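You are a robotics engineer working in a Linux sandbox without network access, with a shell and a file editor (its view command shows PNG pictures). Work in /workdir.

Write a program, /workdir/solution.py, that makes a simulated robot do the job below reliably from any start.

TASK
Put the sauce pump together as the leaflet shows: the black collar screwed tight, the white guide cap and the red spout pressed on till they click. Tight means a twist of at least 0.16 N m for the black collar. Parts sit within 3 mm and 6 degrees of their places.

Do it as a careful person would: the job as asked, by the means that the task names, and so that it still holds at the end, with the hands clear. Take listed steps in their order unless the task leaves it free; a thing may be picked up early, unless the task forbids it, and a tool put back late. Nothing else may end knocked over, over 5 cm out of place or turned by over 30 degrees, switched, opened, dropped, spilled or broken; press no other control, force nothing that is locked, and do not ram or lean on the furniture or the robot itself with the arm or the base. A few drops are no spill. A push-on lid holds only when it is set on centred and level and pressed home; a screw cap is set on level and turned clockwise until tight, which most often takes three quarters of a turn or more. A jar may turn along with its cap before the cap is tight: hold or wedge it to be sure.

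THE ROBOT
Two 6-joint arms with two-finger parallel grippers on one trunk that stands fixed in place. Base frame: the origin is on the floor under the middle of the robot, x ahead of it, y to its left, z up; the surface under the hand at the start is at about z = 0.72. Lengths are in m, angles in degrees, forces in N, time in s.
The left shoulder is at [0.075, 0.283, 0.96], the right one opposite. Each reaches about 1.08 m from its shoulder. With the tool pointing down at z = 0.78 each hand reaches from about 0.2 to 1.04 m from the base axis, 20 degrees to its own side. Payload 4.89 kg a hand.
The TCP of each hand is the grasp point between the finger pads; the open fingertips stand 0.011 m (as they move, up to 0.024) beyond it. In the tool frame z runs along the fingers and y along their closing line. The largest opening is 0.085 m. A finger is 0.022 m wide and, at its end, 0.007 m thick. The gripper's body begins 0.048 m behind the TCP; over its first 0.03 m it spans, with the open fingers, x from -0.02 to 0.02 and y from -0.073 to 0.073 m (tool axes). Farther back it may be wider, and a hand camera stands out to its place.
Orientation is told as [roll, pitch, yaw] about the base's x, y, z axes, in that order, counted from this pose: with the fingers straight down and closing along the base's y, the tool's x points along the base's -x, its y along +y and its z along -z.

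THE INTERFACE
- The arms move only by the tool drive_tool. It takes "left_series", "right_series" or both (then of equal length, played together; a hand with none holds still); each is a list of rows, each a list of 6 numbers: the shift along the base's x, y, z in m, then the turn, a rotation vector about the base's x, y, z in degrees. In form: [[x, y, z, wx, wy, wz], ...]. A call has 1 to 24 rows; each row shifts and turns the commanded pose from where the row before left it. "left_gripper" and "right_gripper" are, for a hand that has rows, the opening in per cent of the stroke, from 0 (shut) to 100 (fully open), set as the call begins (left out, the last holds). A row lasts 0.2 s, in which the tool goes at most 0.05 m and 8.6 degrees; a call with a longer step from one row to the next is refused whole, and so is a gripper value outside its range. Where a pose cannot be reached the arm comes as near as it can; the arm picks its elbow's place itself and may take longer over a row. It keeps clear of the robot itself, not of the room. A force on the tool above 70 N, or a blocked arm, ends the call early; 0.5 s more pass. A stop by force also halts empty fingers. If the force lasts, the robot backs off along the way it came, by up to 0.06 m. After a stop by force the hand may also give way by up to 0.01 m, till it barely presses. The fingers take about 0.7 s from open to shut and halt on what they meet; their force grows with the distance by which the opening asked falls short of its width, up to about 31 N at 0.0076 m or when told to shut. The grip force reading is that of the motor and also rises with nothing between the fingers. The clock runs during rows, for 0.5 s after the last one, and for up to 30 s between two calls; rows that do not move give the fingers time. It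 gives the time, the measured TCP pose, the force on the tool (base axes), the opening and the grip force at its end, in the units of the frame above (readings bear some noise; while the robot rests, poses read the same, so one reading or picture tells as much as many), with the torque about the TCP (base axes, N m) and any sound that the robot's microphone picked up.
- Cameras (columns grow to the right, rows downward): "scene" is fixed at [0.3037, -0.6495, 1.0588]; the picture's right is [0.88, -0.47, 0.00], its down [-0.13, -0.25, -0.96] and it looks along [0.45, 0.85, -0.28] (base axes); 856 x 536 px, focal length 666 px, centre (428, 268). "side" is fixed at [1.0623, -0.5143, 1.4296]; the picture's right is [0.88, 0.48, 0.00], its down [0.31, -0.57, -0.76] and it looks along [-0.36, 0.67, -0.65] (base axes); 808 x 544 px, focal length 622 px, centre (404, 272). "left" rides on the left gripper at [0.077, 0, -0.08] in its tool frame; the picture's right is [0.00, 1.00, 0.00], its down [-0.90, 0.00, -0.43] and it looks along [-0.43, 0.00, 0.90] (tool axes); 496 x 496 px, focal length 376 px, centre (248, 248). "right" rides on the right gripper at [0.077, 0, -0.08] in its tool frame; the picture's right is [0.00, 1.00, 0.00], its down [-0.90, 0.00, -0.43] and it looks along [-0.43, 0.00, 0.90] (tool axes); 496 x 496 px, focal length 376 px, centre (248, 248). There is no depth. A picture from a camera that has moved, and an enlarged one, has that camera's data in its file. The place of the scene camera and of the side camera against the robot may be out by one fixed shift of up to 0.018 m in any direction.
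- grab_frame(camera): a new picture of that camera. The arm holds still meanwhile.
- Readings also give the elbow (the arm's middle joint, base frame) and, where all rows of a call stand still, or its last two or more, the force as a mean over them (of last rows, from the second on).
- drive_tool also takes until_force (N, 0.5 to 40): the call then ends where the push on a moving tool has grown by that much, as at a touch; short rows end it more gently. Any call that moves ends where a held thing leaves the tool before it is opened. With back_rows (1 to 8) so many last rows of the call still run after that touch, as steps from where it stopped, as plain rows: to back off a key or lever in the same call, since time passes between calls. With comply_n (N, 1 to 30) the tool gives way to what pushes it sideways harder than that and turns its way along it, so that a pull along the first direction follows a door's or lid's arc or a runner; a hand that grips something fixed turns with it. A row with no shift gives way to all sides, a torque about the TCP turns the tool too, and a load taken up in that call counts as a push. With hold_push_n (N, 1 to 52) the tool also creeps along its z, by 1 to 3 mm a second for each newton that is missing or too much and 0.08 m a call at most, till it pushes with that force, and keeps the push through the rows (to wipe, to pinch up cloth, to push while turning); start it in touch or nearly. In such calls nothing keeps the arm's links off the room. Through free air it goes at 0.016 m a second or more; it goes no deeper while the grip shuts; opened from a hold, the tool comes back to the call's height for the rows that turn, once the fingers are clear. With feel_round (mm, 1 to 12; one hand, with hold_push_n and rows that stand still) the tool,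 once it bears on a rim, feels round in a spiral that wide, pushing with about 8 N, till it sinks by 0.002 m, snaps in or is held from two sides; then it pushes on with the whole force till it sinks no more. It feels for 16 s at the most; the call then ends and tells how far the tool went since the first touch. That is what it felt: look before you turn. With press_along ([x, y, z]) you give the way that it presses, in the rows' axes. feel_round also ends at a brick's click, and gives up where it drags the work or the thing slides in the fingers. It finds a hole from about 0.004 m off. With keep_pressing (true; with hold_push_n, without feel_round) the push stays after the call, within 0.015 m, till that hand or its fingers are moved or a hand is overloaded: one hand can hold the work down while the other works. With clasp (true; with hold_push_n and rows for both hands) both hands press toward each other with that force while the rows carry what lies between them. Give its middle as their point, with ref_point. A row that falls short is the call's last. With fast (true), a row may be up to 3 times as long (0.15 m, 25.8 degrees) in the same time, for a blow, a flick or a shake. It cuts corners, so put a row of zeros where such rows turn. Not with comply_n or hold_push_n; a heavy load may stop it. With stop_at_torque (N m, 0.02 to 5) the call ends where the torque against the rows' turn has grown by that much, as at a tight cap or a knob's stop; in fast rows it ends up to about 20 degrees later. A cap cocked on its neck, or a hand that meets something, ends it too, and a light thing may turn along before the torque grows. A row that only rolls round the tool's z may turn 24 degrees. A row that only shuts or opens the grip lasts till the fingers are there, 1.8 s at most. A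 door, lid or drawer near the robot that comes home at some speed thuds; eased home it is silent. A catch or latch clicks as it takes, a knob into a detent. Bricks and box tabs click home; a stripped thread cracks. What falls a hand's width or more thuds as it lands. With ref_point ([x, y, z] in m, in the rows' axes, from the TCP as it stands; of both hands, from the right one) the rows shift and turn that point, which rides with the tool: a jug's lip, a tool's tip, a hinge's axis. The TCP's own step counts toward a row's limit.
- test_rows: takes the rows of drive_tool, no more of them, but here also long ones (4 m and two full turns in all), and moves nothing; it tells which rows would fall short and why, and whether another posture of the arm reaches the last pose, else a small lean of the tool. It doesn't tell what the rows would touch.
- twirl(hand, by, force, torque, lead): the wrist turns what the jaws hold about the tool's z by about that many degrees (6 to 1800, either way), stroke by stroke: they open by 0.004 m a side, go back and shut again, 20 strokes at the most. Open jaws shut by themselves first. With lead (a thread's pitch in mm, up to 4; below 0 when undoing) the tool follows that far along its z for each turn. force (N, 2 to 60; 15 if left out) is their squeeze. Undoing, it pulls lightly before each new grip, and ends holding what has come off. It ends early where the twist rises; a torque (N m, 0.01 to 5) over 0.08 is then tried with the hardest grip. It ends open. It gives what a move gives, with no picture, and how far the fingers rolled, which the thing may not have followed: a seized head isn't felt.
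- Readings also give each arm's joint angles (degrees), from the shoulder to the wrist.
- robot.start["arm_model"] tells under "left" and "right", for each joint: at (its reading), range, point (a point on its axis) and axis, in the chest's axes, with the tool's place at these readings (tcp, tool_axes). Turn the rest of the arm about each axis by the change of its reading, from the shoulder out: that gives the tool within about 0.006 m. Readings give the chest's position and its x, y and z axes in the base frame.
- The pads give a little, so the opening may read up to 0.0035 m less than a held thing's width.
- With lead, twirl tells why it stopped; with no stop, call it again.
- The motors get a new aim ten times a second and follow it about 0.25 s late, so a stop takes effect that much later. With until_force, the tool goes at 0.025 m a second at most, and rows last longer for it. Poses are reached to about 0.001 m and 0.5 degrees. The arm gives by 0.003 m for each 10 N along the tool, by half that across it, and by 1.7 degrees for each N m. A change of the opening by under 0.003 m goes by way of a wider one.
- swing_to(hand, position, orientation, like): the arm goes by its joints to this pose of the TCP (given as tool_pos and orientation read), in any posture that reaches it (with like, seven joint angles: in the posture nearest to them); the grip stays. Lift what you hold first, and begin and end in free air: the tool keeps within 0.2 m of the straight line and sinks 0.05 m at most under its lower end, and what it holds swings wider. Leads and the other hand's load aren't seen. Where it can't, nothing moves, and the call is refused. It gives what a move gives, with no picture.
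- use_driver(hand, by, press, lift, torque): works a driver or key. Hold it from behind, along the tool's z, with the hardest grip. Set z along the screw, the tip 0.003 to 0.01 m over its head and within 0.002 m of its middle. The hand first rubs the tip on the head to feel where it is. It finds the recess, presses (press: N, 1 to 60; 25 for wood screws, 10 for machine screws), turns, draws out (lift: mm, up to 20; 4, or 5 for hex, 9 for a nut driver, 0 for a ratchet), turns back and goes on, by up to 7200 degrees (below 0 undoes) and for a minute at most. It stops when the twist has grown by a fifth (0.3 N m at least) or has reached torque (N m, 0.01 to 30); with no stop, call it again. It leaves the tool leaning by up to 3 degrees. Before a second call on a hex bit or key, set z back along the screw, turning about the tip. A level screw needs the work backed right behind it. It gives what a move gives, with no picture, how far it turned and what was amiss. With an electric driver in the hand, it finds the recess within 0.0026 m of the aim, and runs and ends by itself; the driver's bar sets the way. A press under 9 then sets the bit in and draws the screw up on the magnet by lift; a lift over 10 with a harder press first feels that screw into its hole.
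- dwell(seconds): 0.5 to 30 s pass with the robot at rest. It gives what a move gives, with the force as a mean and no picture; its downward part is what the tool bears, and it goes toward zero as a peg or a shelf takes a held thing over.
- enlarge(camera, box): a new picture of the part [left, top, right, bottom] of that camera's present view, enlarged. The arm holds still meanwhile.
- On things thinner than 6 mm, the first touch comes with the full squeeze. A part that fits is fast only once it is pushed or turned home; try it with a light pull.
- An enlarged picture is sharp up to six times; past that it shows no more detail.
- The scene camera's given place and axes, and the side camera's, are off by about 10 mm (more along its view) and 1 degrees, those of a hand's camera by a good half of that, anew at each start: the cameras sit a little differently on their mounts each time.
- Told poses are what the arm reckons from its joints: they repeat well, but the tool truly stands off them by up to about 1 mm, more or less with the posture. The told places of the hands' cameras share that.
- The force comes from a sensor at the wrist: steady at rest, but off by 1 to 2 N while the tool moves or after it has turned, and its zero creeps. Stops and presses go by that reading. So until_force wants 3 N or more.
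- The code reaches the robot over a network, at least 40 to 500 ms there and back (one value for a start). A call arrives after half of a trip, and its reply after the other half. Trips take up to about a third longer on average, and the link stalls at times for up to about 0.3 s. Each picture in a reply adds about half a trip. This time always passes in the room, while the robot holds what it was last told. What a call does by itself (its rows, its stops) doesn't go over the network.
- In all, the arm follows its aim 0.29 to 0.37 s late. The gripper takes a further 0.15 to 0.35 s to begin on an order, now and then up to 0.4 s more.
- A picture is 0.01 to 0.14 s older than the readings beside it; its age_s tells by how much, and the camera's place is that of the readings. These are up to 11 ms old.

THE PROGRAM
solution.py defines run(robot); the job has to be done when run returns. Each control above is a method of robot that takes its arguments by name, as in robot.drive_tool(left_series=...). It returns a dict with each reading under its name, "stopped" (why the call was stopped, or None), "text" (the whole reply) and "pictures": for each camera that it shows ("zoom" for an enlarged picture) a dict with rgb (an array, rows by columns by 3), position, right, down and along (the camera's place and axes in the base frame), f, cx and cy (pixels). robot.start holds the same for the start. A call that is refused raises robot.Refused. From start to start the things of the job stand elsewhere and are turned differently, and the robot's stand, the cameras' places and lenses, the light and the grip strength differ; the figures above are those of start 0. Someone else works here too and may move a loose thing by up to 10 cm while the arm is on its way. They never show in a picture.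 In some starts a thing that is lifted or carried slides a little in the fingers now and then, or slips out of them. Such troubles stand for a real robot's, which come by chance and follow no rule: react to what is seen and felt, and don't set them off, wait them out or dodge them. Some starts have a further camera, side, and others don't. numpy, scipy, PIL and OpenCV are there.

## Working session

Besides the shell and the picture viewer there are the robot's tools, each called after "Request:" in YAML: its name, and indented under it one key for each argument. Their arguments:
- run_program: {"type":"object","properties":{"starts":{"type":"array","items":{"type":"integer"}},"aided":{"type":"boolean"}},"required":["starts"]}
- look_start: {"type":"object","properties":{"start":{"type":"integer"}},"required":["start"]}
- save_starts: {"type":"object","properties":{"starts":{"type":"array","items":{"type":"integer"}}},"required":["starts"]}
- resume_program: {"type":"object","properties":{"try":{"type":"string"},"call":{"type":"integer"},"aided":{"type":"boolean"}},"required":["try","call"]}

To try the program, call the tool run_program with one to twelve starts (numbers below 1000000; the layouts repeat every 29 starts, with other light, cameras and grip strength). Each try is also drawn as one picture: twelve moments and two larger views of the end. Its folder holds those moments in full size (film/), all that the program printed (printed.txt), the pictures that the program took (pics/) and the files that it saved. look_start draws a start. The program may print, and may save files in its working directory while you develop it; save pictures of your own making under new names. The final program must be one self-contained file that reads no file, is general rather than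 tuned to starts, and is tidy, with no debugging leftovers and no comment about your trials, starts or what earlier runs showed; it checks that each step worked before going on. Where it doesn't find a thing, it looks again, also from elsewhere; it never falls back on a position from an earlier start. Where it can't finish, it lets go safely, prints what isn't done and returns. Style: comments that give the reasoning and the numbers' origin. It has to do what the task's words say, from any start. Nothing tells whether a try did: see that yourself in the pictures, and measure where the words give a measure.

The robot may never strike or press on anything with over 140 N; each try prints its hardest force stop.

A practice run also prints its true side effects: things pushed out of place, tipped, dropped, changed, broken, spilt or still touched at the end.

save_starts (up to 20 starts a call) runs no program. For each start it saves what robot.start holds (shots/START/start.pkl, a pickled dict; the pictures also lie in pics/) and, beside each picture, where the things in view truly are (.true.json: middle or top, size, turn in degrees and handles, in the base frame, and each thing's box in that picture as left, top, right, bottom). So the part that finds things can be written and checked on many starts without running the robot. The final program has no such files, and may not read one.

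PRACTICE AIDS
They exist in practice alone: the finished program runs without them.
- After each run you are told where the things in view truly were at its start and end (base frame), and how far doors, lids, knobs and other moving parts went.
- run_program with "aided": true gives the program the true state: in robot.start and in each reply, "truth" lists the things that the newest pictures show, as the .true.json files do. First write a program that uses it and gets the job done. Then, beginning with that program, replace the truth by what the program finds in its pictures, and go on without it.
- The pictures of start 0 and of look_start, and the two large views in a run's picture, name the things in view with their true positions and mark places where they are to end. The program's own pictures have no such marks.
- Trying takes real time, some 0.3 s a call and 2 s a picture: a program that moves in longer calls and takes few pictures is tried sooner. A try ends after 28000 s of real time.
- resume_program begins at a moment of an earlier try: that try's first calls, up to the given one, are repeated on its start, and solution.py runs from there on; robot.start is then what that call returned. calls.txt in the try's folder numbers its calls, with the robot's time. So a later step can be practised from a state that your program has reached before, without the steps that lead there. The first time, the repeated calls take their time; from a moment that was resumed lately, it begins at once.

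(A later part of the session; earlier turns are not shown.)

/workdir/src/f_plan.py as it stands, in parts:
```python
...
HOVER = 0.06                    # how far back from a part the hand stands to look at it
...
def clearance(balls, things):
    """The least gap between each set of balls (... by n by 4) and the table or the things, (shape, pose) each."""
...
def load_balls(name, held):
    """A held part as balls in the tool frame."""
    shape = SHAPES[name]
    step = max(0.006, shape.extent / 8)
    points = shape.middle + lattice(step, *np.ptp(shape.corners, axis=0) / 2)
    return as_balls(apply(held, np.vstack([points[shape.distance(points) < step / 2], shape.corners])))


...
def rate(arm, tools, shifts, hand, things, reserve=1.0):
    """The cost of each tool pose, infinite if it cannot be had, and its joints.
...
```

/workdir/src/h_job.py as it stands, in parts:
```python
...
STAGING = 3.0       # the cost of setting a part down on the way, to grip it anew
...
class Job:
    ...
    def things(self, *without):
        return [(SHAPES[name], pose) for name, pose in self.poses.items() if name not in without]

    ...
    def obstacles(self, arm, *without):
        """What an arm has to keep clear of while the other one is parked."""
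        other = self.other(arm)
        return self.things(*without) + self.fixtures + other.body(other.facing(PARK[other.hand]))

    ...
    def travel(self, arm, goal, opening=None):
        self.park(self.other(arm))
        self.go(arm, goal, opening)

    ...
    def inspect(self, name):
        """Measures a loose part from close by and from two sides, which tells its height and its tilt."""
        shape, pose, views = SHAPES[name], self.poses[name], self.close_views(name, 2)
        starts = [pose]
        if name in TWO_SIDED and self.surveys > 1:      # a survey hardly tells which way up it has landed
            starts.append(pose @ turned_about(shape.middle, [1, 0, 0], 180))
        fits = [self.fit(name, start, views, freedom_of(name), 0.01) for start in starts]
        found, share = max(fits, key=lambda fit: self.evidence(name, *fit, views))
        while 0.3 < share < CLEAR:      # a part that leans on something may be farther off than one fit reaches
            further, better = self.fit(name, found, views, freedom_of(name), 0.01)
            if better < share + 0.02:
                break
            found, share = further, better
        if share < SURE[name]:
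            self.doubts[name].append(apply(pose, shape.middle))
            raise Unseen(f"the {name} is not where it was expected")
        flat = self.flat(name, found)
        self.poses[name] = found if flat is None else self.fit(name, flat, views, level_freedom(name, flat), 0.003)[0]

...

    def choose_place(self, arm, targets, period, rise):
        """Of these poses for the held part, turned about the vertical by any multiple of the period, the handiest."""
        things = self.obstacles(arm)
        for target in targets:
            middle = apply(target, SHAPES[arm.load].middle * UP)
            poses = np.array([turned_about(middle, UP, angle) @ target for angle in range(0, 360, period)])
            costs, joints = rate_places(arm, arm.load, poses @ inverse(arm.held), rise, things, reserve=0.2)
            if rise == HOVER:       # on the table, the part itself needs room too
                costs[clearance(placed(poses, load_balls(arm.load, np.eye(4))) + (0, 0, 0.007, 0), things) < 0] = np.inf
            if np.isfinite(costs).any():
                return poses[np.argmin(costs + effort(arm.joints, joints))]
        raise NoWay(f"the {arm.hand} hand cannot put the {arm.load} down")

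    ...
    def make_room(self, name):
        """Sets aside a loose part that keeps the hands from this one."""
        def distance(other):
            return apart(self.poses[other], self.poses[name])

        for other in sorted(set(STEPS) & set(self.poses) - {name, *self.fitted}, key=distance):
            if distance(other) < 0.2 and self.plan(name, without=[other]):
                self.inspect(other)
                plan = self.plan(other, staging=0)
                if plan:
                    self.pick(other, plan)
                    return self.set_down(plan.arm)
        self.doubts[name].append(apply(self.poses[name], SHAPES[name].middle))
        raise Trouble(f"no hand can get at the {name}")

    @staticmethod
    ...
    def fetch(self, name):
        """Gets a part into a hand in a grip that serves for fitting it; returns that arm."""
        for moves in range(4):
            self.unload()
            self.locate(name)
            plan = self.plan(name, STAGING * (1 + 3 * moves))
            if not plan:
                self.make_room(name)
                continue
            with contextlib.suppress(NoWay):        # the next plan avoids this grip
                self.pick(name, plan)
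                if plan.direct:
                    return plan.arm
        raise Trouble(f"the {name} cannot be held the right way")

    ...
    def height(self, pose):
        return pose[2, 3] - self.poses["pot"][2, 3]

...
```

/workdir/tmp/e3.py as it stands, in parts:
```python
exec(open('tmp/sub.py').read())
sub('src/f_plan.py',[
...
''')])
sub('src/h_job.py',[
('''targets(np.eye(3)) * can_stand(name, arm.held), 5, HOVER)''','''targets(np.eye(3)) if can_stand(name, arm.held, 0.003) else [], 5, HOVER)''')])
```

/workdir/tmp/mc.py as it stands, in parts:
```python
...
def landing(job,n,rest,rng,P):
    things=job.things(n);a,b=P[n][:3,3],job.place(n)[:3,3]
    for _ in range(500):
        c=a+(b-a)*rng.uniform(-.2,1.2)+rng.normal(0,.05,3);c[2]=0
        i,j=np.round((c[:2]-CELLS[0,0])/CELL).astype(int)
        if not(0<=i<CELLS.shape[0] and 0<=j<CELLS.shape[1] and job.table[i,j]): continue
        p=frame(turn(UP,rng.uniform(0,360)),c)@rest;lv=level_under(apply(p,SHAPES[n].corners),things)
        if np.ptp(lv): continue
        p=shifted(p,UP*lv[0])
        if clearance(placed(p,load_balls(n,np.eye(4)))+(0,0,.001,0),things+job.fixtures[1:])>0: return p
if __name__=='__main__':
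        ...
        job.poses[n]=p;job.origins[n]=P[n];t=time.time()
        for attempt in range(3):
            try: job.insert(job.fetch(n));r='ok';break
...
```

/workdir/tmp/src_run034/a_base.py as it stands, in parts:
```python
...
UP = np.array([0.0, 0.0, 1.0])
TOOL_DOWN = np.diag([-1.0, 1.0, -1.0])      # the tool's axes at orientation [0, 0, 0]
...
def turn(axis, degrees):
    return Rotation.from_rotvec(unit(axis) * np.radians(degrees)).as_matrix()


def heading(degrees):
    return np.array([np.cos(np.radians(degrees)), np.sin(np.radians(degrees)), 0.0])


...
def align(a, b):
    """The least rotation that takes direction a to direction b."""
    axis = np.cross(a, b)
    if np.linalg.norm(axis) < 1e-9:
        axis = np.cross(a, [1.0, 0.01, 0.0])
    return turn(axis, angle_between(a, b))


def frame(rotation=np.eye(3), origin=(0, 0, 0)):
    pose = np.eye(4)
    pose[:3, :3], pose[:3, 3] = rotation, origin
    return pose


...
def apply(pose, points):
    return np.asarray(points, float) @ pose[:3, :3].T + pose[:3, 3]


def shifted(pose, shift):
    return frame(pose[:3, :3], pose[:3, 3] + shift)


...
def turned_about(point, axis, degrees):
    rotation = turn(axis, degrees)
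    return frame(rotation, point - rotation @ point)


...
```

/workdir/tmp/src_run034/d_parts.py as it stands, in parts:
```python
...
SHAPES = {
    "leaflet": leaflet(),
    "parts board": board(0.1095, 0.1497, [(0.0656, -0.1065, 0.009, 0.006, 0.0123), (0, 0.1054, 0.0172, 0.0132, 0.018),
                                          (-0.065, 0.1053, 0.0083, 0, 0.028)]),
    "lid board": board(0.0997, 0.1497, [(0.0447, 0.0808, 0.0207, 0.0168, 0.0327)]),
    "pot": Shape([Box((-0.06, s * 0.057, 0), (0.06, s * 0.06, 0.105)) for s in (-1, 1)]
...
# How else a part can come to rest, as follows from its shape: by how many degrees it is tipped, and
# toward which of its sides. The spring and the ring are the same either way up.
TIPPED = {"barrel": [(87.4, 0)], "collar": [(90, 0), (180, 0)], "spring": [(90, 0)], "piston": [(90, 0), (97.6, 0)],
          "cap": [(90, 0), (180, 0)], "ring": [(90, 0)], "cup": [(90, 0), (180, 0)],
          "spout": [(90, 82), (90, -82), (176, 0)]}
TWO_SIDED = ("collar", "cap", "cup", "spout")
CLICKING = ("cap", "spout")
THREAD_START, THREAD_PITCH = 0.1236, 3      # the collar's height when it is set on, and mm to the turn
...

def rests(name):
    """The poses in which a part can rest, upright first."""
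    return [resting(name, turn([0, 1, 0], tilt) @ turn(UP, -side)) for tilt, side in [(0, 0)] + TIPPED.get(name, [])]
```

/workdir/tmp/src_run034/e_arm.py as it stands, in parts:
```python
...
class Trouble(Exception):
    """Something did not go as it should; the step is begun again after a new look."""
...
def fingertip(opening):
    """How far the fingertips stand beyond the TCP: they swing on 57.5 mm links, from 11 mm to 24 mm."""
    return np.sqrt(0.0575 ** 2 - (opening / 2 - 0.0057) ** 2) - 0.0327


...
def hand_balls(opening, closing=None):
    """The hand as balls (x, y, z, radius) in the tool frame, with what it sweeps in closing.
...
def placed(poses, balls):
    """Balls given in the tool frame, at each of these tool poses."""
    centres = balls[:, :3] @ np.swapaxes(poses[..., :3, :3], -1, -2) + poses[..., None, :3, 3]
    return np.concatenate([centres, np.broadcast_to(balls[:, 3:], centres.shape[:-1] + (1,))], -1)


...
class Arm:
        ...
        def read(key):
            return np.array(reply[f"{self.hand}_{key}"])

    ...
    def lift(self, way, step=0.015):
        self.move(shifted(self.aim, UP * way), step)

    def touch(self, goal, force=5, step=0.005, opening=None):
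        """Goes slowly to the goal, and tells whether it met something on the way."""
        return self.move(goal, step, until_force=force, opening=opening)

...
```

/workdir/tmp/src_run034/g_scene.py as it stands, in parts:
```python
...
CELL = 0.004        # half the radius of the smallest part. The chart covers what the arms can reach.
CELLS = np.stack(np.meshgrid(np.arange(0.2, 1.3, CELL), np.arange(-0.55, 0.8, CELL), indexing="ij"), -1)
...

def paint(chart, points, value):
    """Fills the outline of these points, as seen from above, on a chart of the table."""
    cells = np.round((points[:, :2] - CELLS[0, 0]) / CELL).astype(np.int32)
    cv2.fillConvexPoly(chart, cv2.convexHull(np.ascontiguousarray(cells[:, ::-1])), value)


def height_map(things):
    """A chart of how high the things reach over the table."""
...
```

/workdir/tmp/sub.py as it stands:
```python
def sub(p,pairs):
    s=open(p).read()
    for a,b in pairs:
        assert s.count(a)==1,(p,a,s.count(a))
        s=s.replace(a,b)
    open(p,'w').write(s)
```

Request:
run_program:
  starts: [36,59,75,87,89,90,91,92,99,101,105,106]
  aided: true

```text
start 36: the program ran to its end; ended at 1014 s after 395 calls; force stops 0; side effects: none; picture: runs/035_start36/film.png
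truly, at the start (base frame, m): sauce pot middle [0.777, 0.076, 0.772], turned -142.0 degrees; square pot lid middle [0.879, 0.298, 0.742], turned 103.0 degrees; pump barrel middle [0.989, 0.015, 0.783], turned -42.0 degrees; drip cup middle [1.009, 0.222, 0.743], turned 105.0 degrees; valve ball middle [0.447, -0.025, 0.728], turned 120.0 degrees; return spring middle [0.686, 0.199, 0.762], turned -124.0 degrees; blue piston middle [0.583, 0.031, 0.769], turned -75.0 degrees; yellow portion ring middle [0.866, -0.066, 0.727], turned -89.0 degrees; black collar middle [0.423, -0.085, 0.734], turned -160.0 degrees; white guide cap middle [0.767, -0.288, 0.726], turned -145.0 degrees; red spout middle [0.718, -0.137, 0.741], turned -144.0 degrees; pump parts board middle [0.612, -0.095, 0.734], turned -135.0 degrees
truly, at the end (base frame, m): sauce pot middle [0.778, 0.076, 0.772], turned -143.0 degrees; square pot lid middle [0.802, 0.045, 0.831], turned 128.0 degrees; pump barrel middle [0.802, 0.044, 0.807], turned -95.0 degrees; drip cup middle [0.736, 0.132, 0.745], turned 62.0 degrees; valve ball middle [0.802, 0.044, 0.758], turned 2.0 degrees; return spring middle [0.802, 0.045, 0.794], turned -119.0 degrees; blue piston middle [0.802, 0.044, 0.878], turned -113.0 degrees; yellow portion ring middle [0.802, 0.044, 0.882], turned -88.0 degrees; black collar middle [0.802, 0.045, 0.844], turned -120.0 degrees; white guide cap middle [0.802, 0.044, 0.869], turned 174.0 degrees; red spout middle [0.773, 0.083, 0.921], turned -143.0 degrees
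#37 t100 lid: the lid slipped out of the fingers
#224 t610 cap: the fingers missed the cap
#258 t694 cap: the cap slipped out of the fingers
#395 t1014 The pump is put together.

start 59: the program ran to its end; ended at 773 s after 311 calls; force stops 0; side effects: none; picture: runs/035_start59/film.png
truly, at the start (base frame, m): sauce pot middle [0.794, 0.052, 0.772], turned -129.0 degrees; square pot lid middle [0.859, 0.356, 0.742], turned 140.0 degrees; pump barrel middle [0.996, 0.114, 0.783], turned -145.0 degrees; drip cup middle [0.991, 0.252, 0.743], turned 140.0 degrees; valve ball middle [0.472, 0.027, 0.736], turned -32.0 degrees; return spring middle [0.493, -0.018, 0.77], turned 38.0 degrees; blue piston middle [0.721, -0.122, 0.769], turned -152.0 degrees; yellow portion ring middle [0.647, 0.019, 0.727], turned -25.0 degrees; black collar middle [0.355, -0.05, 0.734], turned 80.0 degrees; white guide cap middle [0.559, -0.074, 0.734], turned 1.0 degrees; red spout middle [0.59, 0.133, 0.733], turned -131.0 degrees; pump parts board middle [0.541, -0.095, 0.734], turned -135.0 degrees; pot lid board middle [0.88, 0.244, 0.736], turned -135.0 degrees
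truly, at the end (base frame, m): sauce pot middle [0.794, 0.052, 0.772], turned -129.0 degrees; square pot lid middle [0.825, 0.026, 0.831], turned 142.0 degrees; pump barrel middle [0.825, 0.026, 0.807], turned 131.0 degrees; drip cup middle [0.741, 0.096, 0.745], turned 121.0 degrees; valve ball middle [0.825, 0.026, 0.758], turned 58.0 degrees; return spring middle [0.825, 0.026, 0.794], turned -22.0 degrees; blue piston middle [0.825, 0.027, 0.878], turned -151.0 degrees; yellow portion ring middle [0.825, 0.027, 0.882], turned -64.0 degrees; black collar middle [0.825, 0.026, 0.844], turned 53.0 degrees; white guide cap middle [0.825, 0.026, 0.869], turned 61.0 degrees; red spout middle [0.787, 0.058, 0.921], turned -129.0 degrees
#73 t166 barrel: the barrel slipped out of the fingers
#311 t773 The pump is put together.

start 75: the program ran to its end; ended at 648 s after 260 calls; force stops 0; side effects: none; picture: runs/035_start75/film.png
truly, at the start (base frame, m): sauce pot middle [0.799, 0.176, 0.772], turned -85.0 degrees; square pot lid middle [0.664, 0.354, 0.742], turned 176.0 degrees; pump barrel middle [1.037, 0.42, 0.783], turned -51.0 degrees; drip cup middle [0.964, 0.34, 0.735], turned 93.0 degrees; valve ball middle [0.561, -0.203, 0.728], turned 163.0 degrees; return spring middle [0.742, -0.088, 0.77], turned -160.0 degrees; blue piston middle [0.808, -0.005, 0.769], turned -121.0 degrees; yellow portion ring middle [0.79, -0.073, 0.735], turned -173.0 degrees; black collar middle [0.821, -0.16, 0.737], turned 53.0 degrees; white guide cap middle [0.635, -0.205, 0.732], turned 160.0 degrees; red spout middle [0.728, -0.216, 0.739], turned 11.0 degrees; pump parts board middle [0.75, -0.085, 0.734], turned -90.0 degrees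; pot lid board middle [0.75, 0.395, 0.736], turned -90.0 degrees
truly, at the end (base frame, m): sauce pot middle [0.799, 0.176, 0.772], turned -85.0 degrees; square pot lid middle [0.839, 0.179, 0.831], turned -175.0 degrees; pump barrel middle [0.839, 0.18, 0.807], turned -116.0 degrees; drip cup middle [0.729, 0.17, 0.745], turned 113.0 degrees; valve ball middle [0.839, 0.18, 0.758], turned -152.0 degrees; return spring middle [0.839, 0.18, 0.794], turned -120.0 degrees; blue piston middle [0.839, 0.181, 0.878], turned -96.0 degrees; yellow portion ring middle [0.839, 0.18, 0.882], turned -148.0 degrees; black collar middle [0.839, 0.179, 0.844], turned 135.0 degrees; white guide cap middle [0.839, 0.18, 0.869], turned -136.0 degrees; red spout middle [0.79, 0.176, 0.921], turned -85.0 degrees
#260 t648 The pump is put together.

start 87: the program ran to its end; ended at 836 s after 298 calls; force stops 0; side effects: none; picture: runs/035_start87/film.png
truly, at the start (base frame, m): sauce pot middle [0.823, 0.162, 0.772], turned 72.0 degrees; square pot lid middle [0.715, 0.45, 0.742], turned 178.0 degrees; pump barrel middle [0.666, 0.342, 0.791], turned -65.0 degrees; drip cup middle [0.943, 0.337, 0.735], turned -97.0 degrees; valve ball middle [0.9, -0.055, 0.736], turned 73.0 degrees; return spring middle [0.766, -0.128, 0.77], turned -16.0 degrees; blue piston middle [0.724, -0.146, 0.769], turned -87.0 degrees; yellow portion ring middle [0.962, -0.039, 0.727], turned 85.0 degrees; black collar middle [0.888, -0.157, 0.737], turned 59.0 degrees; white guide cap middle [0.718, -0.063, 0.734], turned 100.0 degrees; red spout middle [0.667, -0.247, 0.733], turned -50.0 degrees; pot lid board middle [0.75, 0.395, 0.736], turned -90.0 degrees
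truly, at the end (base frame, m): sauce pot middle [0.823, 0.161, 0.772], turned 71.0 degrees; square pot lid middle [0.785, 0.174, 0.831], turned 162.0 degrees; pump barrel middle [0.785, 0.174, 0.807], turned -107.0 degrees; drip cup middle [0.889, 0.139, 0.745], turned -76.0 degrees; valve ball middle [0.785, 0.174, 0.758], turned 20.0 degrees; return spring middle [0.784, 0.175, 0.794], turned -41.0 degrees; blue piston middle [0.785, 0.174, 0.878], turned -85.0 degrees; yellow portion ring middle [0.784, 0.174, 0.882], turned 49.0 degrees; black collar middle [0.785, 0.174, 0.844], turned 57.0 degrees; white guide cap middle [0.785, 0.174, 0.869], turned 132.0 degrees; red spout middle [0.831, 0.158, 0.921], turned 70.0 degrees
#215 t637 ring: the fingers missed the ring
#298 t836 The pump is put together.

start 89: the program ran to its end; ended at 974 s after 361 calls; force stops 0; side effects: none; picture: runs/035_start89/film.png
truly, at the start (base frame, m): sauce pot middle [0.711, 0.135, 0.772], turned -140.0 degrees; square pot lid middle [0.864, 0.45, 0.741], turned -133.0 degrees; pump barrel middle [1.074, 0.36, 0.783], turned 27.0 degrees; drip cup middle [0.863, 0.16, 0.739], turned -137.0 degrees; valve ball middle [0.872, 0.119, 0.728], turned -142.0 degrees; return spring middle [0.621, -0.218, 0.731], turned 41.0 degrees; blue piston middle [0.506, 0.021, 0.769], turned 168.0 degrees; yellow portion ring middle [0.534, -0.141, 0.735], turned 6.0 degrees; black collar middle [0.369, -0.067, 0.729], turned -65.0 degrees; white guide cap middle [0.619, 0.264, 0.726], turned -112.0 degrees; red spout middle [0.852, 0.019, 0.733], turned 123.0 degrees; pump parts board middle [0.541, -0.025, 0.734], turned -135.0 degrees; pot lid board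 middle [0.88, 0.315, 0.736], turned -135.0 degrees
truly, at the end (base frame, m): sauce pot middle [0.712, 0.135, 0.772], turned -141.0 degrees; square pot lid middle [0.737, 0.104, 0.831], turned -140.0 degrees; pump barrel middle [0.736, 0.104, 0.807], turned -2.0 degrees; drip cup middle [0.667, 0.19, 0.745], turned -148.0 degrees; return spring middle [0.738, 0.104, 0.794], turned 111.0 degrees; blue piston middle [0.736, 0.104, 0.878], turned 161.0 degrees; yellow portion ring middle [0.736, 0.104, 0.882], turned 36.0 degrees; black collar middle [0.737, 0.104, 0.844], turned 0.0 degrees; white guide cap middle [0.736, 0.104, 0.869], turned -88.0 degrees; red spout middle [0.706, 0.143, 0.921], turned -142.0 degrees
#117 t395 ball: the ball is not where it was expected
#174 t550 spring: the spring slipped out of the fingers
#361 t974 The pump is put together.

start 90: the program ran to its end; ended at 720 s after 283 calls; force stops 0; side effects: none; picture: runs/035_start90/film.png
truly, at the start (base frame, m): sauce pot middle [0.832, 0.231, 0.772], turned -85.0 degrees; square pot lid middle [0.775, 0.406, 0.742], turned -93.0 degrees; pump barrel middle [0.872, 0.58, 0.783], turned 71.0 degrees; drip cup middle [0.927, 0.44, 0.743], turned 76.0 degrees; valve ball middle [0.746, 0.104, 0.728], turned -142.0 degrees; return spring middle [0.868, -0.107, 0.77], turned -75.0 degrees; blue piston middle [0.619, 0.023, 0.761], turned 0.0 degrees; yellow portion ring middle [0.675, 0.231, 0.727], turned 109.0 degrees; black collar middle [0.97, -0.058, 0.734], turned 28.0 degrees; white guide cap middle [0.825, -0.205, 0.726], turned 40.0 degrees; red spout middle [0.712, -0.203, 0.733], turned 73.0 degrees; pot lid board middle [0.804, 0.437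, 0.736], turned -87.0 degrees; pump parts board middle [0.8, -0.035, 0.734], turned -90.0 degrees
truly, at the end (base frame, m): sauce pot middle [0.832, 0.233, 0.772], turned -87.0 degrees; square pot lid middle [0.872, 0.235, 0.831], turned -86.0 degrees; pump barrel middle [0.872, 0.235, 0.807], turned 25.0 degrees; drip cup middle [0.763, 0.229, 0.745], turned 25.0 degrees; valve ball middle [0.872, 0.235, 0.758], turned -107.0 degrees; return spring middle [0.873, 0.236, 0.794], turned -3.0 degrees; blue piston middle [0.871, 0.235, 0.878], turned 61.0 degrees; yellow portion ring middle [0.872, 0.235, 0.882], turned 159.0 degrees; black collar middle [0.872, 0.235, 0.844], turned 29.0 degrees; white guide cap middle [0.872, 0.235, 0.869], turned 61.0 degrees; red spout middle [0.823, 0.232, 0.921], turned -86.0 degrees
#283 t720 The pump is put together.

start 91: the program ran to its end; ended at 725 s after 274 calls; force stops 0; side effects: none; picture: runs/035_start91/film.png
truly, at the start (base frame, m): sauce pot middle [0.842, 0.111, 0.772], turned -133.0 degrees; square pot lid middle [0.953, 0.354, 0.742], turned -27.0 degrees; pump barrel middle [0.751, 0.244, 0.783], turned -25.0 degrees; drip cup middle [1.008, 0.027, 0.735], turned -168.0 degrees; valve ball middle [0.479, 0.04, 0.728], turned 98.0 degrees; return spring middle [0.685, 0.168, 0.762], turned -103.0 degrees; blue piston middle [0.921, -0.041, 0.761], turned 132.0 degrees; yellow portion ring middle [0.739, -0.037, 0.735], turned -130.0 degrees; black collar middle [0.637, -0.056, 0.737], turned -54.0 degrees; white guide cap middle [0.734, -0.202, 0.732], turned 42.0 degrees; red spout middle [0.551, -0.163, 0.739], turned -81.0 degrees; pump parts board middle [0.647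, -0.06, 0.734], turned -135.0 degrees
truly, at the end (base frame, m): sauce pot middle [0.809, 0.094, 0.772], turned -134.0 degrees; square pot lid middle [0.838, 0.066, 0.831], turned -43.0 degrees; pump barrel middle [0.839, 0.066, 0.807], turned 1.0 degrees; drip cup middle [0.76, 0.142, 0.745], turned -81.0 degrees; valve ball middle [0.839, 0.066, 0.758], turned -25.0 degrees; return spring middle [0.839, 0.065, 0.794], turned -151.0 degrees; blue piston middle [0.838, 0.066, 0.878], turned 148.0 degrees; yellow portion ring middle [0.839, 0.066, 0.882], turned -138.0 degrees; black collar middle [0.838, 0.066, 0.844], turned -7.0 degrees; white guide cap middle [0.839, 0.066, 0.869], turned 88.0 degrees; red spout middle [0.803, 0.1, 0.921], turned -134.0 degrees
#274 t725 The pump is put together.

start 92: the program ran to its end; ended at 703 s after 268 calls; force stops 0; side effects: none; picture: runs/035_start92/film.png
truly, at the start (base frame, m): sauce pot middle [0.8, 0.073, 0.772], turned -47.0 degrees; square pot lid middle [0.896, 0.404, 0.742], turned 164.0 degrees; pump barrel middle [1.025, 0.187, 0.783], turned -139.0 degrees; drip cup middle [0.778, 0.31, 0.743], turned -86.0 degrees; valve ball middle [0.55, -0.017, 0.736], turned -18.0 degrees; return spring middle [0.678, 0.117, 0.762], turned 88.0 degrees; blue piston middle [0.572, -0.156, 0.769], turned -21.0 degrees; yellow portion ring middle [0.73, 0.176, 0.727], turned 58.0 degrees; black collar middle [0.471, -0.179, 0.729], turned -84.0 degrees; white guide cap middle [0.538, 0.073, 0.734], turned -116.0 degrees; red spout middle [0.703, -0.136, 0.733], turned -18.0 degrees; pump parts board middle [0.541, -0.025, 0.734], turned -135.0 degrees; pot lid board middle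 [0.88, 0.315, 0.736], turned -135.0 degrees; leaflet middle [0.989, -0.09, 0.853], turned -135.0 degrees
truly, at the end (base frame, m): sauce pot middle [0.8, 0.073, 0.772], turned -47.0 degrees; square pot lid middle [0.829, 0.101, 0.831], turned 134.0 degrees; pump barrel middle [0.829, 0.101, 0.807], turned -155.0 degrees; drip cup middle [0.75, 0.025, 0.745], turned -8.0 degrees; valve ball middle [0.829, 0.101, 0.758], turned 41.0 degrees; return spring middle [0.83, 0.101, 0.794], turned 116.0 degrees; blue piston middle [0.829, 0.101, 0.878], turned -11.0 degrees; yellow portion ring middle [0.829, 0.101, 0.882], turned 87.0 degrees; black collar middle [0.829, 0.101, 0.844], turned -48.0 degrees; white guide cap middle [0.829, 0.101, 0.869], turned -48.0 degrees; red spout middle [0.793, 0.068, 0.921], turned -48.0 degrees
#268 t703 The pump is put together.

start 99: the program ran to its end; ended at 659 s after 239 calls; force stops 0; side effects: none; picture: runs/035_start99/film.png
truly, at the start (base frame, m): sauce pot middle [0.808, 0.117, 0.772], turned -113.0 degrees; square pot lid middle [0.997, 0.415, 0.742], turned 127.0 degrees; pump barrel middle [0.985, 0.178, 0.791], turned 132.0 degrees; drip cup middle [0.912, 0.285, 0.743], turned -142.0 degrees; valve ball middle [0.61, 0.167, 0.728], turned 85.0 degrees; return spring middle [0.646, -0.182, 0.77], turned 170.0 degrees; blue piston middle [0.716, -0.113, 0.769], turned 38.0 degrees; yellow portion ring middle [0.71, 0.285, 0.727], turned 153.0 degrees; black collar middle [0.455, 0.054, 0.734], turned 76.0 degrees; white guide cap middle [0.508, 0.12, 0.726], turned -27.0 degrees; red spout middle [0.488, -0.124, 0.738], turned -66.0 degrees; leaflet middle [0.983, -0.13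, 0.853], turned -140.0 degrees; pump parts board middle [0.612, -0.025, 0.734], turned -135.0 degrees; pot lid board middle [0.953, 0.302, 0.736], turned -139.0 degrees
truly, at the end (base frame, m): sauce pot middle [0.808, 0.117, 0.772], turned -113.0 degrees; square pot lid middle [0.845, 0.101, 0.831], turned 67.0 degrees; pump barrel middle [0.844, 0.101, 0.807], turned 94.0 degrees; drip cup middle [0.744, 0.144, 0.745], turned 154.0 degrees; valve ball middle [0.844, 0.101, 0.758], turned 47.0 degrees; return spring middle [0.845, 0.101, 0.794], turned -133.0 degrees; blue piston middle [0.845, 0.101, 0.878], turned 69.0 degrees; yellow portion ring middle [0.845, 0.102, 0.882], turned -170.0 degrees; black collar middle [0.845, 0.101, 0.844], turned 15.0 degrees; white guide cap middle [0.844, 0.101, 0.869], turned 5.0 degrees; red spout middle [0.8, 0.121, 0.921], turned -114.0 degrees
#239 t659 The pump is put together.

start 101: the program ran to its end; ended at 986 s after 375 calls; force stops 0; side effects: none; picture: runs/035_start101/film.png
truly, at the start (base frame, m): sauce pot middle [0.787, 0.083, 0.772], turned 67.0 degrees; square pot lid middle [0.891, 0.445, 0.742], turned -44.0 degrees; pump barrel middle [0.618, 0.155, 0.783], turned 166.0 degrees; drip cup middle [0.968, 0.293, 0.743], turned -134.0 degrees; valve ball middle [0.41, 0.054, 0.736], turned -77.0 degrees; return spring middle [0.439, -0.153, 0.731], turned 137.0 degrees; blue piston middle [0.741, -0.003, 0.733], turned -65.0 degrees; yellow portion ring middle [0.554, -0.189, 0.735], turned -134.0 degrees; black collar middle [0.38, -0.032, 0.735], turned -42.0 degrees; white guide cap middle [0.734, -0.084, 0.726], turned 57.0 degrees; red spout middle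 [0.529, 0.023, 0.741], turned 95.0 degrees; pump parts board middle [0.541, -0.025, 0.734], turned -135.0 degrees; pot lid board middle [0.925, 0.331, 0.736], turned -129.0 degrees; sauce board middle [0.47, -0.103, 0.614], turned -135.0 degrees
truly, at the end (base frame, m): sauce pot middle [0.787, 0.083, 0.772], turned 67.0 degrees; square pot lid middle [0.75, 0.098, 0.831], turned -113.0 degrees; pump barrel middle [0.75, 0.098, 0.807], turned 178.0 degrees; drip cup middle [0.852, 0.055, 0.745], turned -127.0 degrees; valve ball middle [0.75, 0.098, 0.758], turned -6.0 degrees; return spring middle [0.751, 0.098, 0.794], turned -171.0 degrees; blue piston middle [0.751, 0.098, 0.878], turned 158.0 degrees; yellow portion ring middle [0.751, 0.098, 0.882], turned -132.0 degrees; black collar middle [0.75, 0.098, 0.844], turned -49.0 degrees; white guide cap middle [0.75, 0.098, 0.869], turned 84.0 degrees; red spout middle [0.795, 0.079, 0.921], turned 67.0 degrees
#122 t369 spring: the spring is not where it was expected
#231 t662 piston: the piston slipped out of the fingers
#375 t986 The pump is put together.

start 105: the program ran to its end; ended at 725 s after 291 calls; force stops 0; side effects: none; picture: runs/035_start105/film.png
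truly, at the start (base frame, m): sauce pot middle [0.752, 0.115, 0.772], turned -161.0 degrees; square pot lid middle [0.814, 0.368, 0.742], turned -20.0 degrees; pump barrel middle [1.078, 0.191, 0.783], turned 141.0 degrees; drip cup middle [0.943, 0.153, 0.741], turned -66.0 degrees; valve ball middle [0.687, -0.135, 0.728], turned -59.0 degrees; return spring middle [0.54, 0.168, 0.762], turned 156.0 degrees; blue piston middle [0.409, 0.078, 0.761], turned 94.0 degrees; yellow portion ring middle [0.601, -0.124, 0.735], turned -142.0 degrees; black collar middle [0.62, 0.243, 0.729], turned 82.0 degrees; white guide cap middle [0.389, -0.081, 0.726], turned -70.0 degrees; red spout middle [0.517, -0.195, 0.733], turned 60.0 degrees; pump parts board middle [0.541, -0.025, 0.734], turned -135.0 degrees; take-away box right back ear middle [0.621, 0.208, 0.611], turned to 0.0 degrees (shut 90.0, open 0.0); take-away box right side middle [0.703, 0.29, 0.611], turned to 0.0 degrees (shut 90.0, open 0.0); pot lid board middle [0.88, 0.315, 0.736], turned -135.0 degrees
truly, at the end (base frame, m): sauce pot middle [0.752, 0.115, 0.772], turned -161.0 degrees; square pot lid middle [0.765, 0.077, 0.831], turned -71.0 degrees; pump barrel middle [0.764, 0.077, 0.807], turned 149.0 degrees; drip cup middle [0.73, 0.181, 0.745], turned -112.0 degrees; valve ball middle [0.764, 0.077, 0.758], turned -28.0 degrees; return spring middle [0.765, 0.078, 0.794], turned -148.0 degrees; blue piston middle [0.764, 0.078, 0.878], turned 63.0 degrees; yellow portion ring middle [0.764, 0.078, 0.882], turned -100.0 degrees; black collar middle [0.765, 0.077, 0.844], turned 113.0 degrees; white guide cap middle [0.764, 0.077, 0.869], turned -2.0 degrees; red spout middle [0.748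, 0.124, 0.921], turned -161.0 degrees
truly, parts that move: take-away box right back ear turns from 90 (shut) to 0 (open) degrees: 0 at the start, 0 to 0 on the way, 0 at the end; take-away box right side turns from 90 (shut) to 0 (open) degrees: 0 at the start, 0 to 0 on the way, 0 at the end; take-away box right front ear turns from 90 (shut) to 0 (open) degrees: -0 at the start, -0 to -0 on the way, -0 at the end
#208 t537 ring: the fingers missed the ring
#291 t724 The pump is put together.

start 106: the program ran to its end; ended at 639 s after 243 calls; force stops 0; side effects: none; picture: runs/035_start106/film.png
truly, at the start (base frame, m): sauce pot middle [0.652, 0.119, 0.772], turned 49.0 degrees; square pot lid middle [0.868, 0.343, 0.742], turned 42.0 degrees; pump barrel middle [0.905, 0.117, 0.791], turned 136.0 degrees; drip cup middle [0.701, 0.26, 0.74], turned -125.0 degrees; valve ball middle [0.613, -0.022, 0.736], turned 173.0 degrees; return spring middle [0.803, 0.129, 0.762], turned 121.0 degrees; blue piston middle [0.755, -0.003, 0.761], turned -37.0 degrees; yellow portion ring middle [0.373, -0.03, 0.727], turned -103.0 degrees; black collar middle [0.491, -0.173, 0.737], turned -37.0 degrees; white guide cap middle [0.816, -0.023, 0.726], turned -10.0 degrees; red spout middle [0.745, -0.107, 0.733], turned -135.0 degrees; pump parts board middle [0.541, -0.095, 0.734], turned -135.0 degrees; pot lid board middle [0.88, 0.244, 0.736], turned -135.0 degrees
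truly, at the end (base frame, m): sauce pot middle [0.651, 0.119, 0.772], turned 49.0 degrees; square pot lid middle [0.621, 0.145, 0.831], turned 49.0 degrees; pump barrel middle [0.622, 0.146, 0.807], turned 86.0 degrees; drip cup middle [0.703, 0.072, 0.745], turned -126.0 degrees; valve ball middle [0.622, 0.146, 0.758], turned 71.0 degrees; return spring middle [0.621, 0.145, 0.794], turned 94.0 degrees; blue piston middle [0.621, 0.146, 0.878], turned -63.0 degrees; yellow portion ring middle [0.622, 0.146, 0.882], turned -104.0 degrees; black collar middle [0.621, 0.145, 0.844], turned -11.0 degrees; white guide cap middle [0.622, 0.146, 0.869], turned 54.0 degrees; red spout middle [0.658, 0.114, 0.921], turned 48.0 degrees
#243 t639 The pump is put together.
```

```bash
cd /workdir; for s in 36 87 105; do echo == $s; grep -B11 -A0 "PRINT.*missed" runs/035_start$s/log.txt | cut -c1-220; grep -A40 "PRINT.*missed" runs/035_start$s/log.txt | grep "FIT\|PLAN" | head -5 | cut -c1-200; done; cat tmp/mc_a.txt tmp/mc_b.txt | wc -l;  cat tmp/mc_a.txt tmp/mc_b.txt | grep "\[[a-z]" | tail -n +11 | cut -c1-150; diff <(cat tmp/tp_a0.txt tmp/tp_b0.txt | sed 's/ [0-9]* [0-9]*s$//;s/HO([0-9]*s)/HO/') <(sed 's/ [0-9]* [0-9]*s$//;s/HO([0-9]*s)/HO/' tmp/tp_c.txt)
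```

```text
== 36
#215 t589 FIT f047 inspect cap share 0.82 moved [ 0.  -0.   0.3  0.   0.   0. ] at [ 767.3 -287.2  720.3] ERR [0.3 0.8 0.8] tilt 0 true 0 0.4s
#215 t589 PLAN cap ('right', 'cost 3.2 lean 15', 0.055, True) 0.7s
#216 t597     drive l 24  [0.4514, 0.4119, 1.1073] F [1.0, -5.9, -2.2] T [0.85, 0.17, -0.02] o 0.0848 
#217 t598     drive l 2  [0.4205, 0.4208, 1.0999] F [-0.2, -6.5, -3.1] T [0.92, 0.0, 0.01] o 0.0848 
#218 t602     drive r 14 {'right_gripper': 64.7} [0.7595, -0.3003, 0.8062] F [1.8, 2.1, -3.1] T [-0.08, 0.11, 0.01] o 0.0552 
#219 t602 FIT f048 pick cap share 0.85 moved [-1.1 -0.2 -1.3  0.   0.   0. ] at [ 766.2 -287.4  719. ] ERR [-0.8  0.6 -0.5] tilt 0 true 0 0.2s
#220 t603     drive r 1  [0.7597, -0.297, 0.7905] F [1.8, 1.6, -3.3] T [0.0, 0.1, 0.01] o 0.0552 
#221 t606     drive r 10 {'until_force': 5} [0.7655, -0.2873, 0.746] F [-0.1, -0.1, -0.2] T [0.04, -0.04, 0.0] o 0.0552 
#222 t608     drive r 1 {'right_gripper': 36.5} [0.7654, -0.2873, 0.7459] F [-0.2, 0.2, -0.2] T [0.0, -0.05, 0.01] o 0.0312 
#223 t609     drive r 1 {'right_gripper': 64.9} [0.7654, -0.2873, 0.746] F [-0.1, 0.1, -0.1] T [0.0, -0.04, 0.0] o 0.0552 
#224 t610     drive r 2  [0.7569, -0.3002, 0.8038] F [0.2, 0.3, -0.9] T [-0.03, -0.01, -0.01] o 0.0552 
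#224 t610 PRINT cap: the fingers missed the cap
#251 t678 FIT f049 inspect cap share 0.57 moved [ 0.7  1.   1.4  0.9  0.3 -0. ] at [ 689.7 -304.8  721. ] ERR [0.8 1.2 1.5] tilt 1 true 0 0.6s
#251 t678 FIT f050 inspect cap share 0.53 moved [ 0.8  0.8  1.4  1.1  0.4 -0. ] at [ 689.9 -304.8  733.9] ERR [0.8 1.2 1.4] tilt 179 true 0 0.5s
#251 t678 FIT f051 inspect cap share 0.57 moved [-0.  0.  0.  0.  0. -0.] at [ 689.7 -304.8  721. ] ERR [0.8 1.2 1.5] tilt 1 true 0 0.6s
#251 t678 FIT f052 inspect cap share 0.57 moved [ 0.   0.   0.9 -0.  -0.   0. ] at [ 689.8 -304.7  720.9] ERR [0.8 1.3 1.4] tilt 0 true 0 0.4s
#251 t678 PLAN cap ('left', 'cost 3.1 lean 15', 0.055, True) 0.8s
== 87
#208 t623 FIT f050 inspect ring share 0.54 moved [ 0.4  0.4 -0.2 -0.1  0.6 -0. ] at [961.2 -38.7 720.5] ERR [-0.7  0.4  0.5] tilt 1 true 0 0.7s
#208 t623 FIT f051 inspect ring share 0.54 moved [-0. -0. -0. -0.  0.  0.] at [961.2 -38.7 720.5] ERR [-0.7  0.4  0.4] tilt 1 true 0 0.6s
#208 t623 FIT f052 inspect ring share 0.54 moved [-0.1 -0.1  0.1  0.  -0.   0. ] at [961.2 -38.7 720.1] ERR [-0.8  0.3  0.1] tilt 0 true 0 0.5s
#208 t623 PLAN ring ('right', 'cost 5.1 lean 15', 0.04, True) 0.3s
#209 t628     drive r 8 {'right_gripper': 47.1} [0.9471, -0.0449, 0.8068] F [0.2, -0.4, 0.7] T [0.05, 0.07, 0.03] o 0.04 
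#210 t628 FIT f053 pick ring share 0.82 moved [ 0.7  0.1 -0.4  0.  -0.  -0. ] at [961.9 -38.6 719.7] ERR [-0.1  0.4 -0.3] tilt 0 true 0 0.3s
#211 t630     drive r 1  [0.9509, -0.0434, 0.7925] F [0.6, 0.4, 0.4] T [-0.07, 0.1, 0.0] o 0.04 
#212 t633     drive r 10 {'until_force': 5} [0.9618, -0.0385, 0.7489] F [-0.1, -0.1, -0.2] T [0.01, -0.03, -0.01] o 0.04 
#213 t634     drive r 1 {'right_gripper': 18.8} [0.9619, -0.0383, 0.7482] F [-0.1, -0.4, -0.1] T [0.07, -0.02, 0.01] o 0.0158 
#214 t636     drive r 1 {'right_gripper': 47.1} [0.9618, -0.0383, 0.7482] F [-0.2, -0.1, -0.1] T [0.02, -0.03, 0.0] o 0.04 
#215 t637     drive r 2  [0.948, -0.0444, 0.8051] F [-0.4, 0.1, -0.6] T [0.01, -0.08, -0.01] o 0.04 
#215 t637 PRINT ring: the fingers missed the ring
#243 t709 FIT f054 inspect ring share 0.64 moved [-0.6  0.1  0.5 -0.1  0.9  0. ] at [939.6  16.7 720.5] ERR [-0.2 -0.3  0.5] tilt 1 true 0 0.7s
#243 t709 FIT f055 inspect ring share 0.60 moved [0.2 0.  0.4 0.  0.  0. ] at [939.9  16.7 720.4] ERR [-0.1 -0.3  0.4] tilt 0 true 0 0.5s
#243 t709 PLAN ring ('left', 'cost 3.5 lean 15', 0.04, True) 0.4s
#245 t713 FIT f056 pick ring share 0.87 moved [ 0.2 -0.2 -0.4  0.   0.   0. ] at [940.1  16.5 720. ] ERR [ 0.1 -0.5  0. ] tilt 0 true 0 0.3s
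#251 t725 FIT f057 measure_load ring share 0.73 moved [ 0.1  0.  -0.2 -0.2 -0.1 -0. ] at [784.4 173.5 974.9] ERR [-0.7 -0.5 -0.1] tilt 0 true 0 0.4s
== 105
#200 t525     drive l 9 {'left_gripper': 100.0} [0.5975, -0.1015, 0.8274] F [-1.1, 0.2, -0.9] T [-0.09, -0.12, 0.07] o 0.0851 
#201 t525 FIT f051 inspect ring share 0.94 moved [ 0.9 -0.7 -0.   0.2  0.6  0. ] at [ 602.1 -124.2  728.4] ERR [ 1.1 -0.2  0.4] tilt 0 true 0 0.7s
#201 t525 FIT f052 inspect ring share 0.94 moved [-0.  -0.   0.4  0.  -0.   0. ] at [ 602.1 -124.2  728.4] ERR [ 1.1 -0.2  0.4] tilt 0 true 0 0.5s
#201 t525 PLAN ring ('left', 'cost 2.0 lean 0', 0.04, True) 0.8s
#202 t529     drive l 7 {'left_gripper': 47.1} [0.6026, -0.1237, 0.8151] F [-0.2, 0.3, -0.3] T [-0.04, -0.03, 0.0] o 0.0407 
#203 t529 FIT f053 pick ring share 0.94 moved [-0.2  0.1  0.4  0.  -0.  -0. ] at [ 601.9 -124.1  728.7] ERR [ 0.9 -0.1  0.7] tilt 0 true 0 0.3s
#204 t530     drive l 1  [0.6026, -0.1235, 0.7998] F [-0.3, 0.7, -0.1] T [-0.1, -0.04, -0.01] o 0.0403 
#205 t533     drive l 9 {'until_force': 5} [0.6028, -0.1237, 0.7544] F [-0.1, -0.2, 0.0] T [0.03, -0.01, 0.01] o 0.0403 
#206 t534     drive l 1 {'left_gripper': 18.8} [0.6028, -0.1238, 0.7545] F [0.0, 0.2, -0.4] T [-0.02, 0.0, -0.01] o 0.0155 
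#207 t536     drive l 1 {'left_gripper': 47.9} [0.6028, -0.1238, 0.7545] F [-0.1, -0.1, 0.1] T [0.02, -0.02, 0.01] o 0.0403 
#208 t537     drive l 2  [0.6036, -0.1236, 0.8149] F [-0.1, -0.2, 0.3] T [0.02, 0.0, -0.01] o 0.0407 
#208 t537 PRINT ring: the fingers missed the ring
#236 t609 FIT f054 inspect ring share 0.93 moved [ 0.4 -0.6  0.8 -0.   0.3  0. ] at [510.1 -91.8 728.3] ERR [1.1 0.1 0.3] tilt 0 true 0 0.7s
#236 t609 FIT f055 inspect ring share 0.92 moved [ 0.  -0.   0.3  0.   0.   0. ] at [510.1 -91.9 728.3] ERR [1.1 0.1 0.3] tilt 0 true 0 0.5s
#236 t609 PLAN ring ('left', 'cost 1.5 lean 0', 0.04, True) 0.5s
#238 t613 FIT f056 pick ring share 0.94 moved [-0.1 -0.3 -0.1  0.   0.  -0. ] at [510.  -92.2 728.2] ERR [ 1.  -0.2  0.2] tilt 0 true 0 0.3s
#244 t624 FIT f057 measure_load ring share 0.75 moved [-0.1  0.1 -0.1  0.   0.1 -0. ] at [764.8  77.9 974.6] ERR [-0.2 -0.1 -0.4] tilt 0 true 0 0.4s
440
16 ring 1 90 [-0.094, -0.007, 0.012] [no hand can get at the ring] FAIL no hand can get at the ring 20s
17 collar 1 90 [-0.122, -0.005, 0.026] [no hand can get at the collar] FAIL no hand can get at the collar 13s
18 ring 1 90 [0.048, 0.083, 0.012] l135/25 noHO(1s) r135/31 noHO(1s) r135/40 noHO(1s) r135/49 [the ring cannot be held the right way]noHO(1s) r135/22 
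```

```bash
cd /workdir; export OMP_NUM_THREADS=1 OPENBLAS_NUM_THREADS=1; cp -r src tmp/src_run035; cat > tmp/e4.py <<'E'
exec(open('tmp/sub.py').read())
sub('src/d_parts.py',[
('''# toward which of its sides. The spring and the ring are the same either way up.
''','''# toward which of its sides.
'''),
('''TWO_SIDED = ("collar", "cap", "cup", "spout")
''','''TWO_SIDED = ("collar", "cap", "cup", "spout")       # these can land upside down
REVERSIBLE = ("spring", "ring")                     # these are the same either way up
'''),
('''def rests(name):''','''def reversed_pose(name, pose):
    return pose @ turned_about(SHAPES[name].middle, [1, 0, 0], 180)


def rests(name):'''),
])
sub('src/g_scene.py',[
('''def paint(chart, points, value):''','''def cell(point):
    return tuple(np.clip(np.round((point[:2] - CELLS[0, 0]) / CELL), 0, np.subtract(CELLS.shape[:2], 1)).astype(int))


def paint(chart, points, value):''')])
sub('src/h_job.py',[
('''            starts.append(pose @ turned_about(shape.middle, [1, 0, 0], 180))
''','''            starts.append(reversed_pose(name, pose))
'''),
('''    def choose_place(self, arm, targets, period, rise):''','''    def plan_either_way(self, name, staging):
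        """The same, but a lying part that is alike at both ends is given the handier one for its top."""
        pose, plan = self.poses[name], self.plan(name, staging)
        if name in REVERSIBLE and abs(pose[2, 2]) < 0.5:
            self.poses[name] = reversed_pose(name, pose)
            other = self.plan(name, staging)
            if other and not (plan and plan.cost < other.cost):
                return other
            self.poses[name] = pose
        return plan

    def plan_push(self, name):
        """How to push a part with the shut fingertips to where it has more room: an arm, a tool pose and a shift."""
        pose, balls, pushes = self.poses[name], load_balls(name, np.eye(4)), []
        middle, corners = apply(pose, SHAPES[name].middle), apply(pose, SHAPES[name].corners)
        # Tall things and the table's edge count as far as the hand is wide.
        crowding = ndimage.gaussian_filter(1.0 * ((height_map(self.things(name)) > 0.05) | (self.table == 0)),
                                           0.06 / CELL)
        slants = [UP] + [UP + slant * heading(angle) for slant in (0.27, 0.58) for angle in range(0, 360, 45)]
        tools = np.array([frame(align(UP, slant) @ turn(UP, roll) @ TOOL_DOWN) @ frame(origin=-UP * fingertip(0))
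                          for slant in slants for roll in range(0, 360, 30)])
        hand = hand_balls(0)
        for angle, length in itertools.product(range(0, 360, 30), (0.05, 0.09, 0.13)):
            way = heading(angle)
            gain = crowding[cell(middle)] - crowding[cell(middle + length * way)]
            slid = np.array([shifted(pose, way * length * k / 8 + UP * 0.004) for k in range(1, 9)])
            if gain < 0.02 or clearance(placed(slid, balls), self.things(name) + self.fixtures).min() < 0:
                continue
            # The fingertips, 22 mm wide, start 7 mm behind the part and pass just over a board's height.
            behind = middle - way * (np.max((middle - corners) @ way) + 0.018)
            starts = frame(origin=np.r_[behind[:2], corners[:, 2].min() + 0.0095]) @ tools
            starts = starts[clearance(placed(starts, hand), [(SHAPES[name], pose)]) > 0.002]
            shift = way * (length + 0.007)
            for arm in self.arms if len(starts) else ():
                shifts = [UP * 0.02, UP * HOVER, shift / 3, shift * 2 / 3, shift, shift + UP * HOVER]
                costs, _ = rate(arm, starts, shifts, hand, self.obstacles(arm, name))
                pushes.append((costs.min() - 30 * gain, arm, starts[np.argmin(costs)], shift))
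        return min((push for push in pushes if np.isfinite(push[0])), key=lambda push: push[0], default=[0])[1:]

    def choose_place(self, arm, targets, period, rise):'''),
('''        """Sets aside a loose part that keeps the hands from this one."""''','''        """Sets aside a loose part that keeps the hands from this one, or else pushes this one out of its corner."""'''),
('''        self.doubts[name].append(apply(self.poses[name], SHAPES[name].middle))
        raise Trouble(f"no hand can get at the {name}")
''','''        push = self.plan_push(name)
        if not push:
            self.doubts[name].append(apply(self.poses[name], SHAPES[name].middle))
            raise Trouble(f"no hand can get at the {name}")
        arm, tool, shift = push
        self.travel(arm, shifted(tool, UP * HOVER), 0)
        if not arm.touch(tool):
            arm.touch(shifted(tool, shift), 6, 0.004)
        arm.lift(HOVER)
        self.poses[name] = shifted(self.poses[name], shift)
        raise Trouble(f"the {name} had to be pushed out of a corner")
'''),
('''            plan = self.plan(name, STAGING * (1 + 3 * moves))
''','''            plan = self.plan_either_way(name, STAGING * (1 + 3 * moves))
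'''),
])
E
python3 tmp/e4.py; sed -i 's/job.fixtures\[1:\])>0: return p/job.fixtures[1:])>(0 if abs(rest[2,2])<.05 or abs(rest[2,2])>.999 else -.004): return p/; s/for attempt in range(3)/for attempt in range(4)/' tmp/mc.py; (for c in "2 spout" "4 spring ring cup spout" "18 ring"; do python3 tmp/mc.py 1 $c; done > tmp/mc_a.txt 2>&1 &); for c in "3 collar" "15 barrel" "16 ring" "17 collar" "2 barrel"; do python3 tmp/mc.py 1 $c; done > tmp/mc_b.txt 2>&1; sleep 150; cat tmp/mc_a.txt tmp/mc_b.txt
```

```text
2 spout 0 0 [-0.131, 0.063, 0.013] l15/6  ok 5s
2 spout 1 90 [-0.147, -0.016, 0.013] r135/13 HO(3s) l0/1  ok 12s
2 spout 2 90 [-0.17, 0.028, 0.013] [the spout had to be pushed out of a corner]r120/15 HO(3s) l0/1  ok 36s
2 spout 3 176 [-0.084, -0.031, 0.011] l180/10 HO(4s) l0/1  ok 7s
4 spring 0 0 [0.168, 0.054, 0.042] l0/0  ok 2s
4 spring 1 90 [-0.157, -0.033, 0.012] [no hand can get at the spring] FAIL no hand can get at the spring 47s
4 ring 0 0 [0.031, 0.15, 0.015] l0/2  ok 2s
Traceback (most recent call last):
  File "/workdir/src/h_job.py", line 256, in locate
    self.inspect(name)
    ~~~~~~~~~~~~^^^^^^
  File "/workdir/src/h_job.py", line 206, in inspect
    raise Unseen(f"the {name} is not where it was expected")
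Unseen: the ring is not where it was expected

During handling of the above exception, another exception occurred:

Traceback (most recent call last):
  File "/workdir/tmp/mc.py", line 31, in <module>
    try: job.insert(job.fetch(n));r='ok';break
                    ~~~~~~~~~^^^
  File "/workdir/src/h_job.py", line 553, in fetch
    self.locate(name)
    ~~~~~~~~~~~^^^^^^
  File "/workdir/src/h_job.py", line 260, in locate
    self.search_pump(name)
    ~~~~~~~~~~~~~~~~^^^^^^
  File "/workdir/src/h_job.py", line 238, in search_pump
    matches = match_shifts(shape, pose, shifts, views, 0.004, others)
  File "/workdir/src/c_views.py", line 156, in match_shifts
    scale = view.scale(apply(pose, shape.middle))
            ^^^^^^^^^^
AttributeError: 'R' object has no attribute 'scale'
18 ring 0 0 [-0.057, 0.16, 0.015] l0/2  ok 2s
18 ring 1 90 [0.048, 0.083, 0.012] l45/14 l0/2  ok 17s
3 collar 0 0 [-0.039, 0.114, 0.009] l15/6 l0/1  ok 3s
3 collar 1 90 [-0.168, 0.322, 0.026] [no hand can get at the collar] FAIL no hand can get at the collar 4s
3 collar 2 180 [-0.118, 0.276, 0.009] r135/15 HO(3s) l0/1  ok 7s
15 barrel 0 0 [-0.079, -0.269, 0.071] l45/6 l0/1  ok 4s
15 barrel 1 87 [-0.017, -0.545, 0.019] [no hand can get at the barrel] FAIL no hand can get at the barrel 5s
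16 ring 0 0 [-0.23, -0.309, 0.007] l0/3  ok 2s
16 ring 1 90 [-0.094, -0.007, 0.012] [the ring had to be pushed out of a corner]l45/13 l0/2  ok 42s
17 collar 0 0 [0.094, 0.309, 0.017] l0/2  ok 2s
17 collar 1 90 [-0.122, -0.005, 0.026] [the collar had to be pushed out of a corner]r60/24 noHO(2s) l30/18 l0/1  ok 27s
17 collar 2 180 [0.078, 0.313, 0.017] r180/11 HO(3s) l0/1  ok 7s
2 barrel 0 0 [-0.065, -0.518, 0.063] [no hand can get at the barrel] FAIL no hand can get at the barrel 1s
2 barrel 1 87 [0.067, -0.442, 0.019] l135/14 HO(3s) l0/1  ok 10s
```

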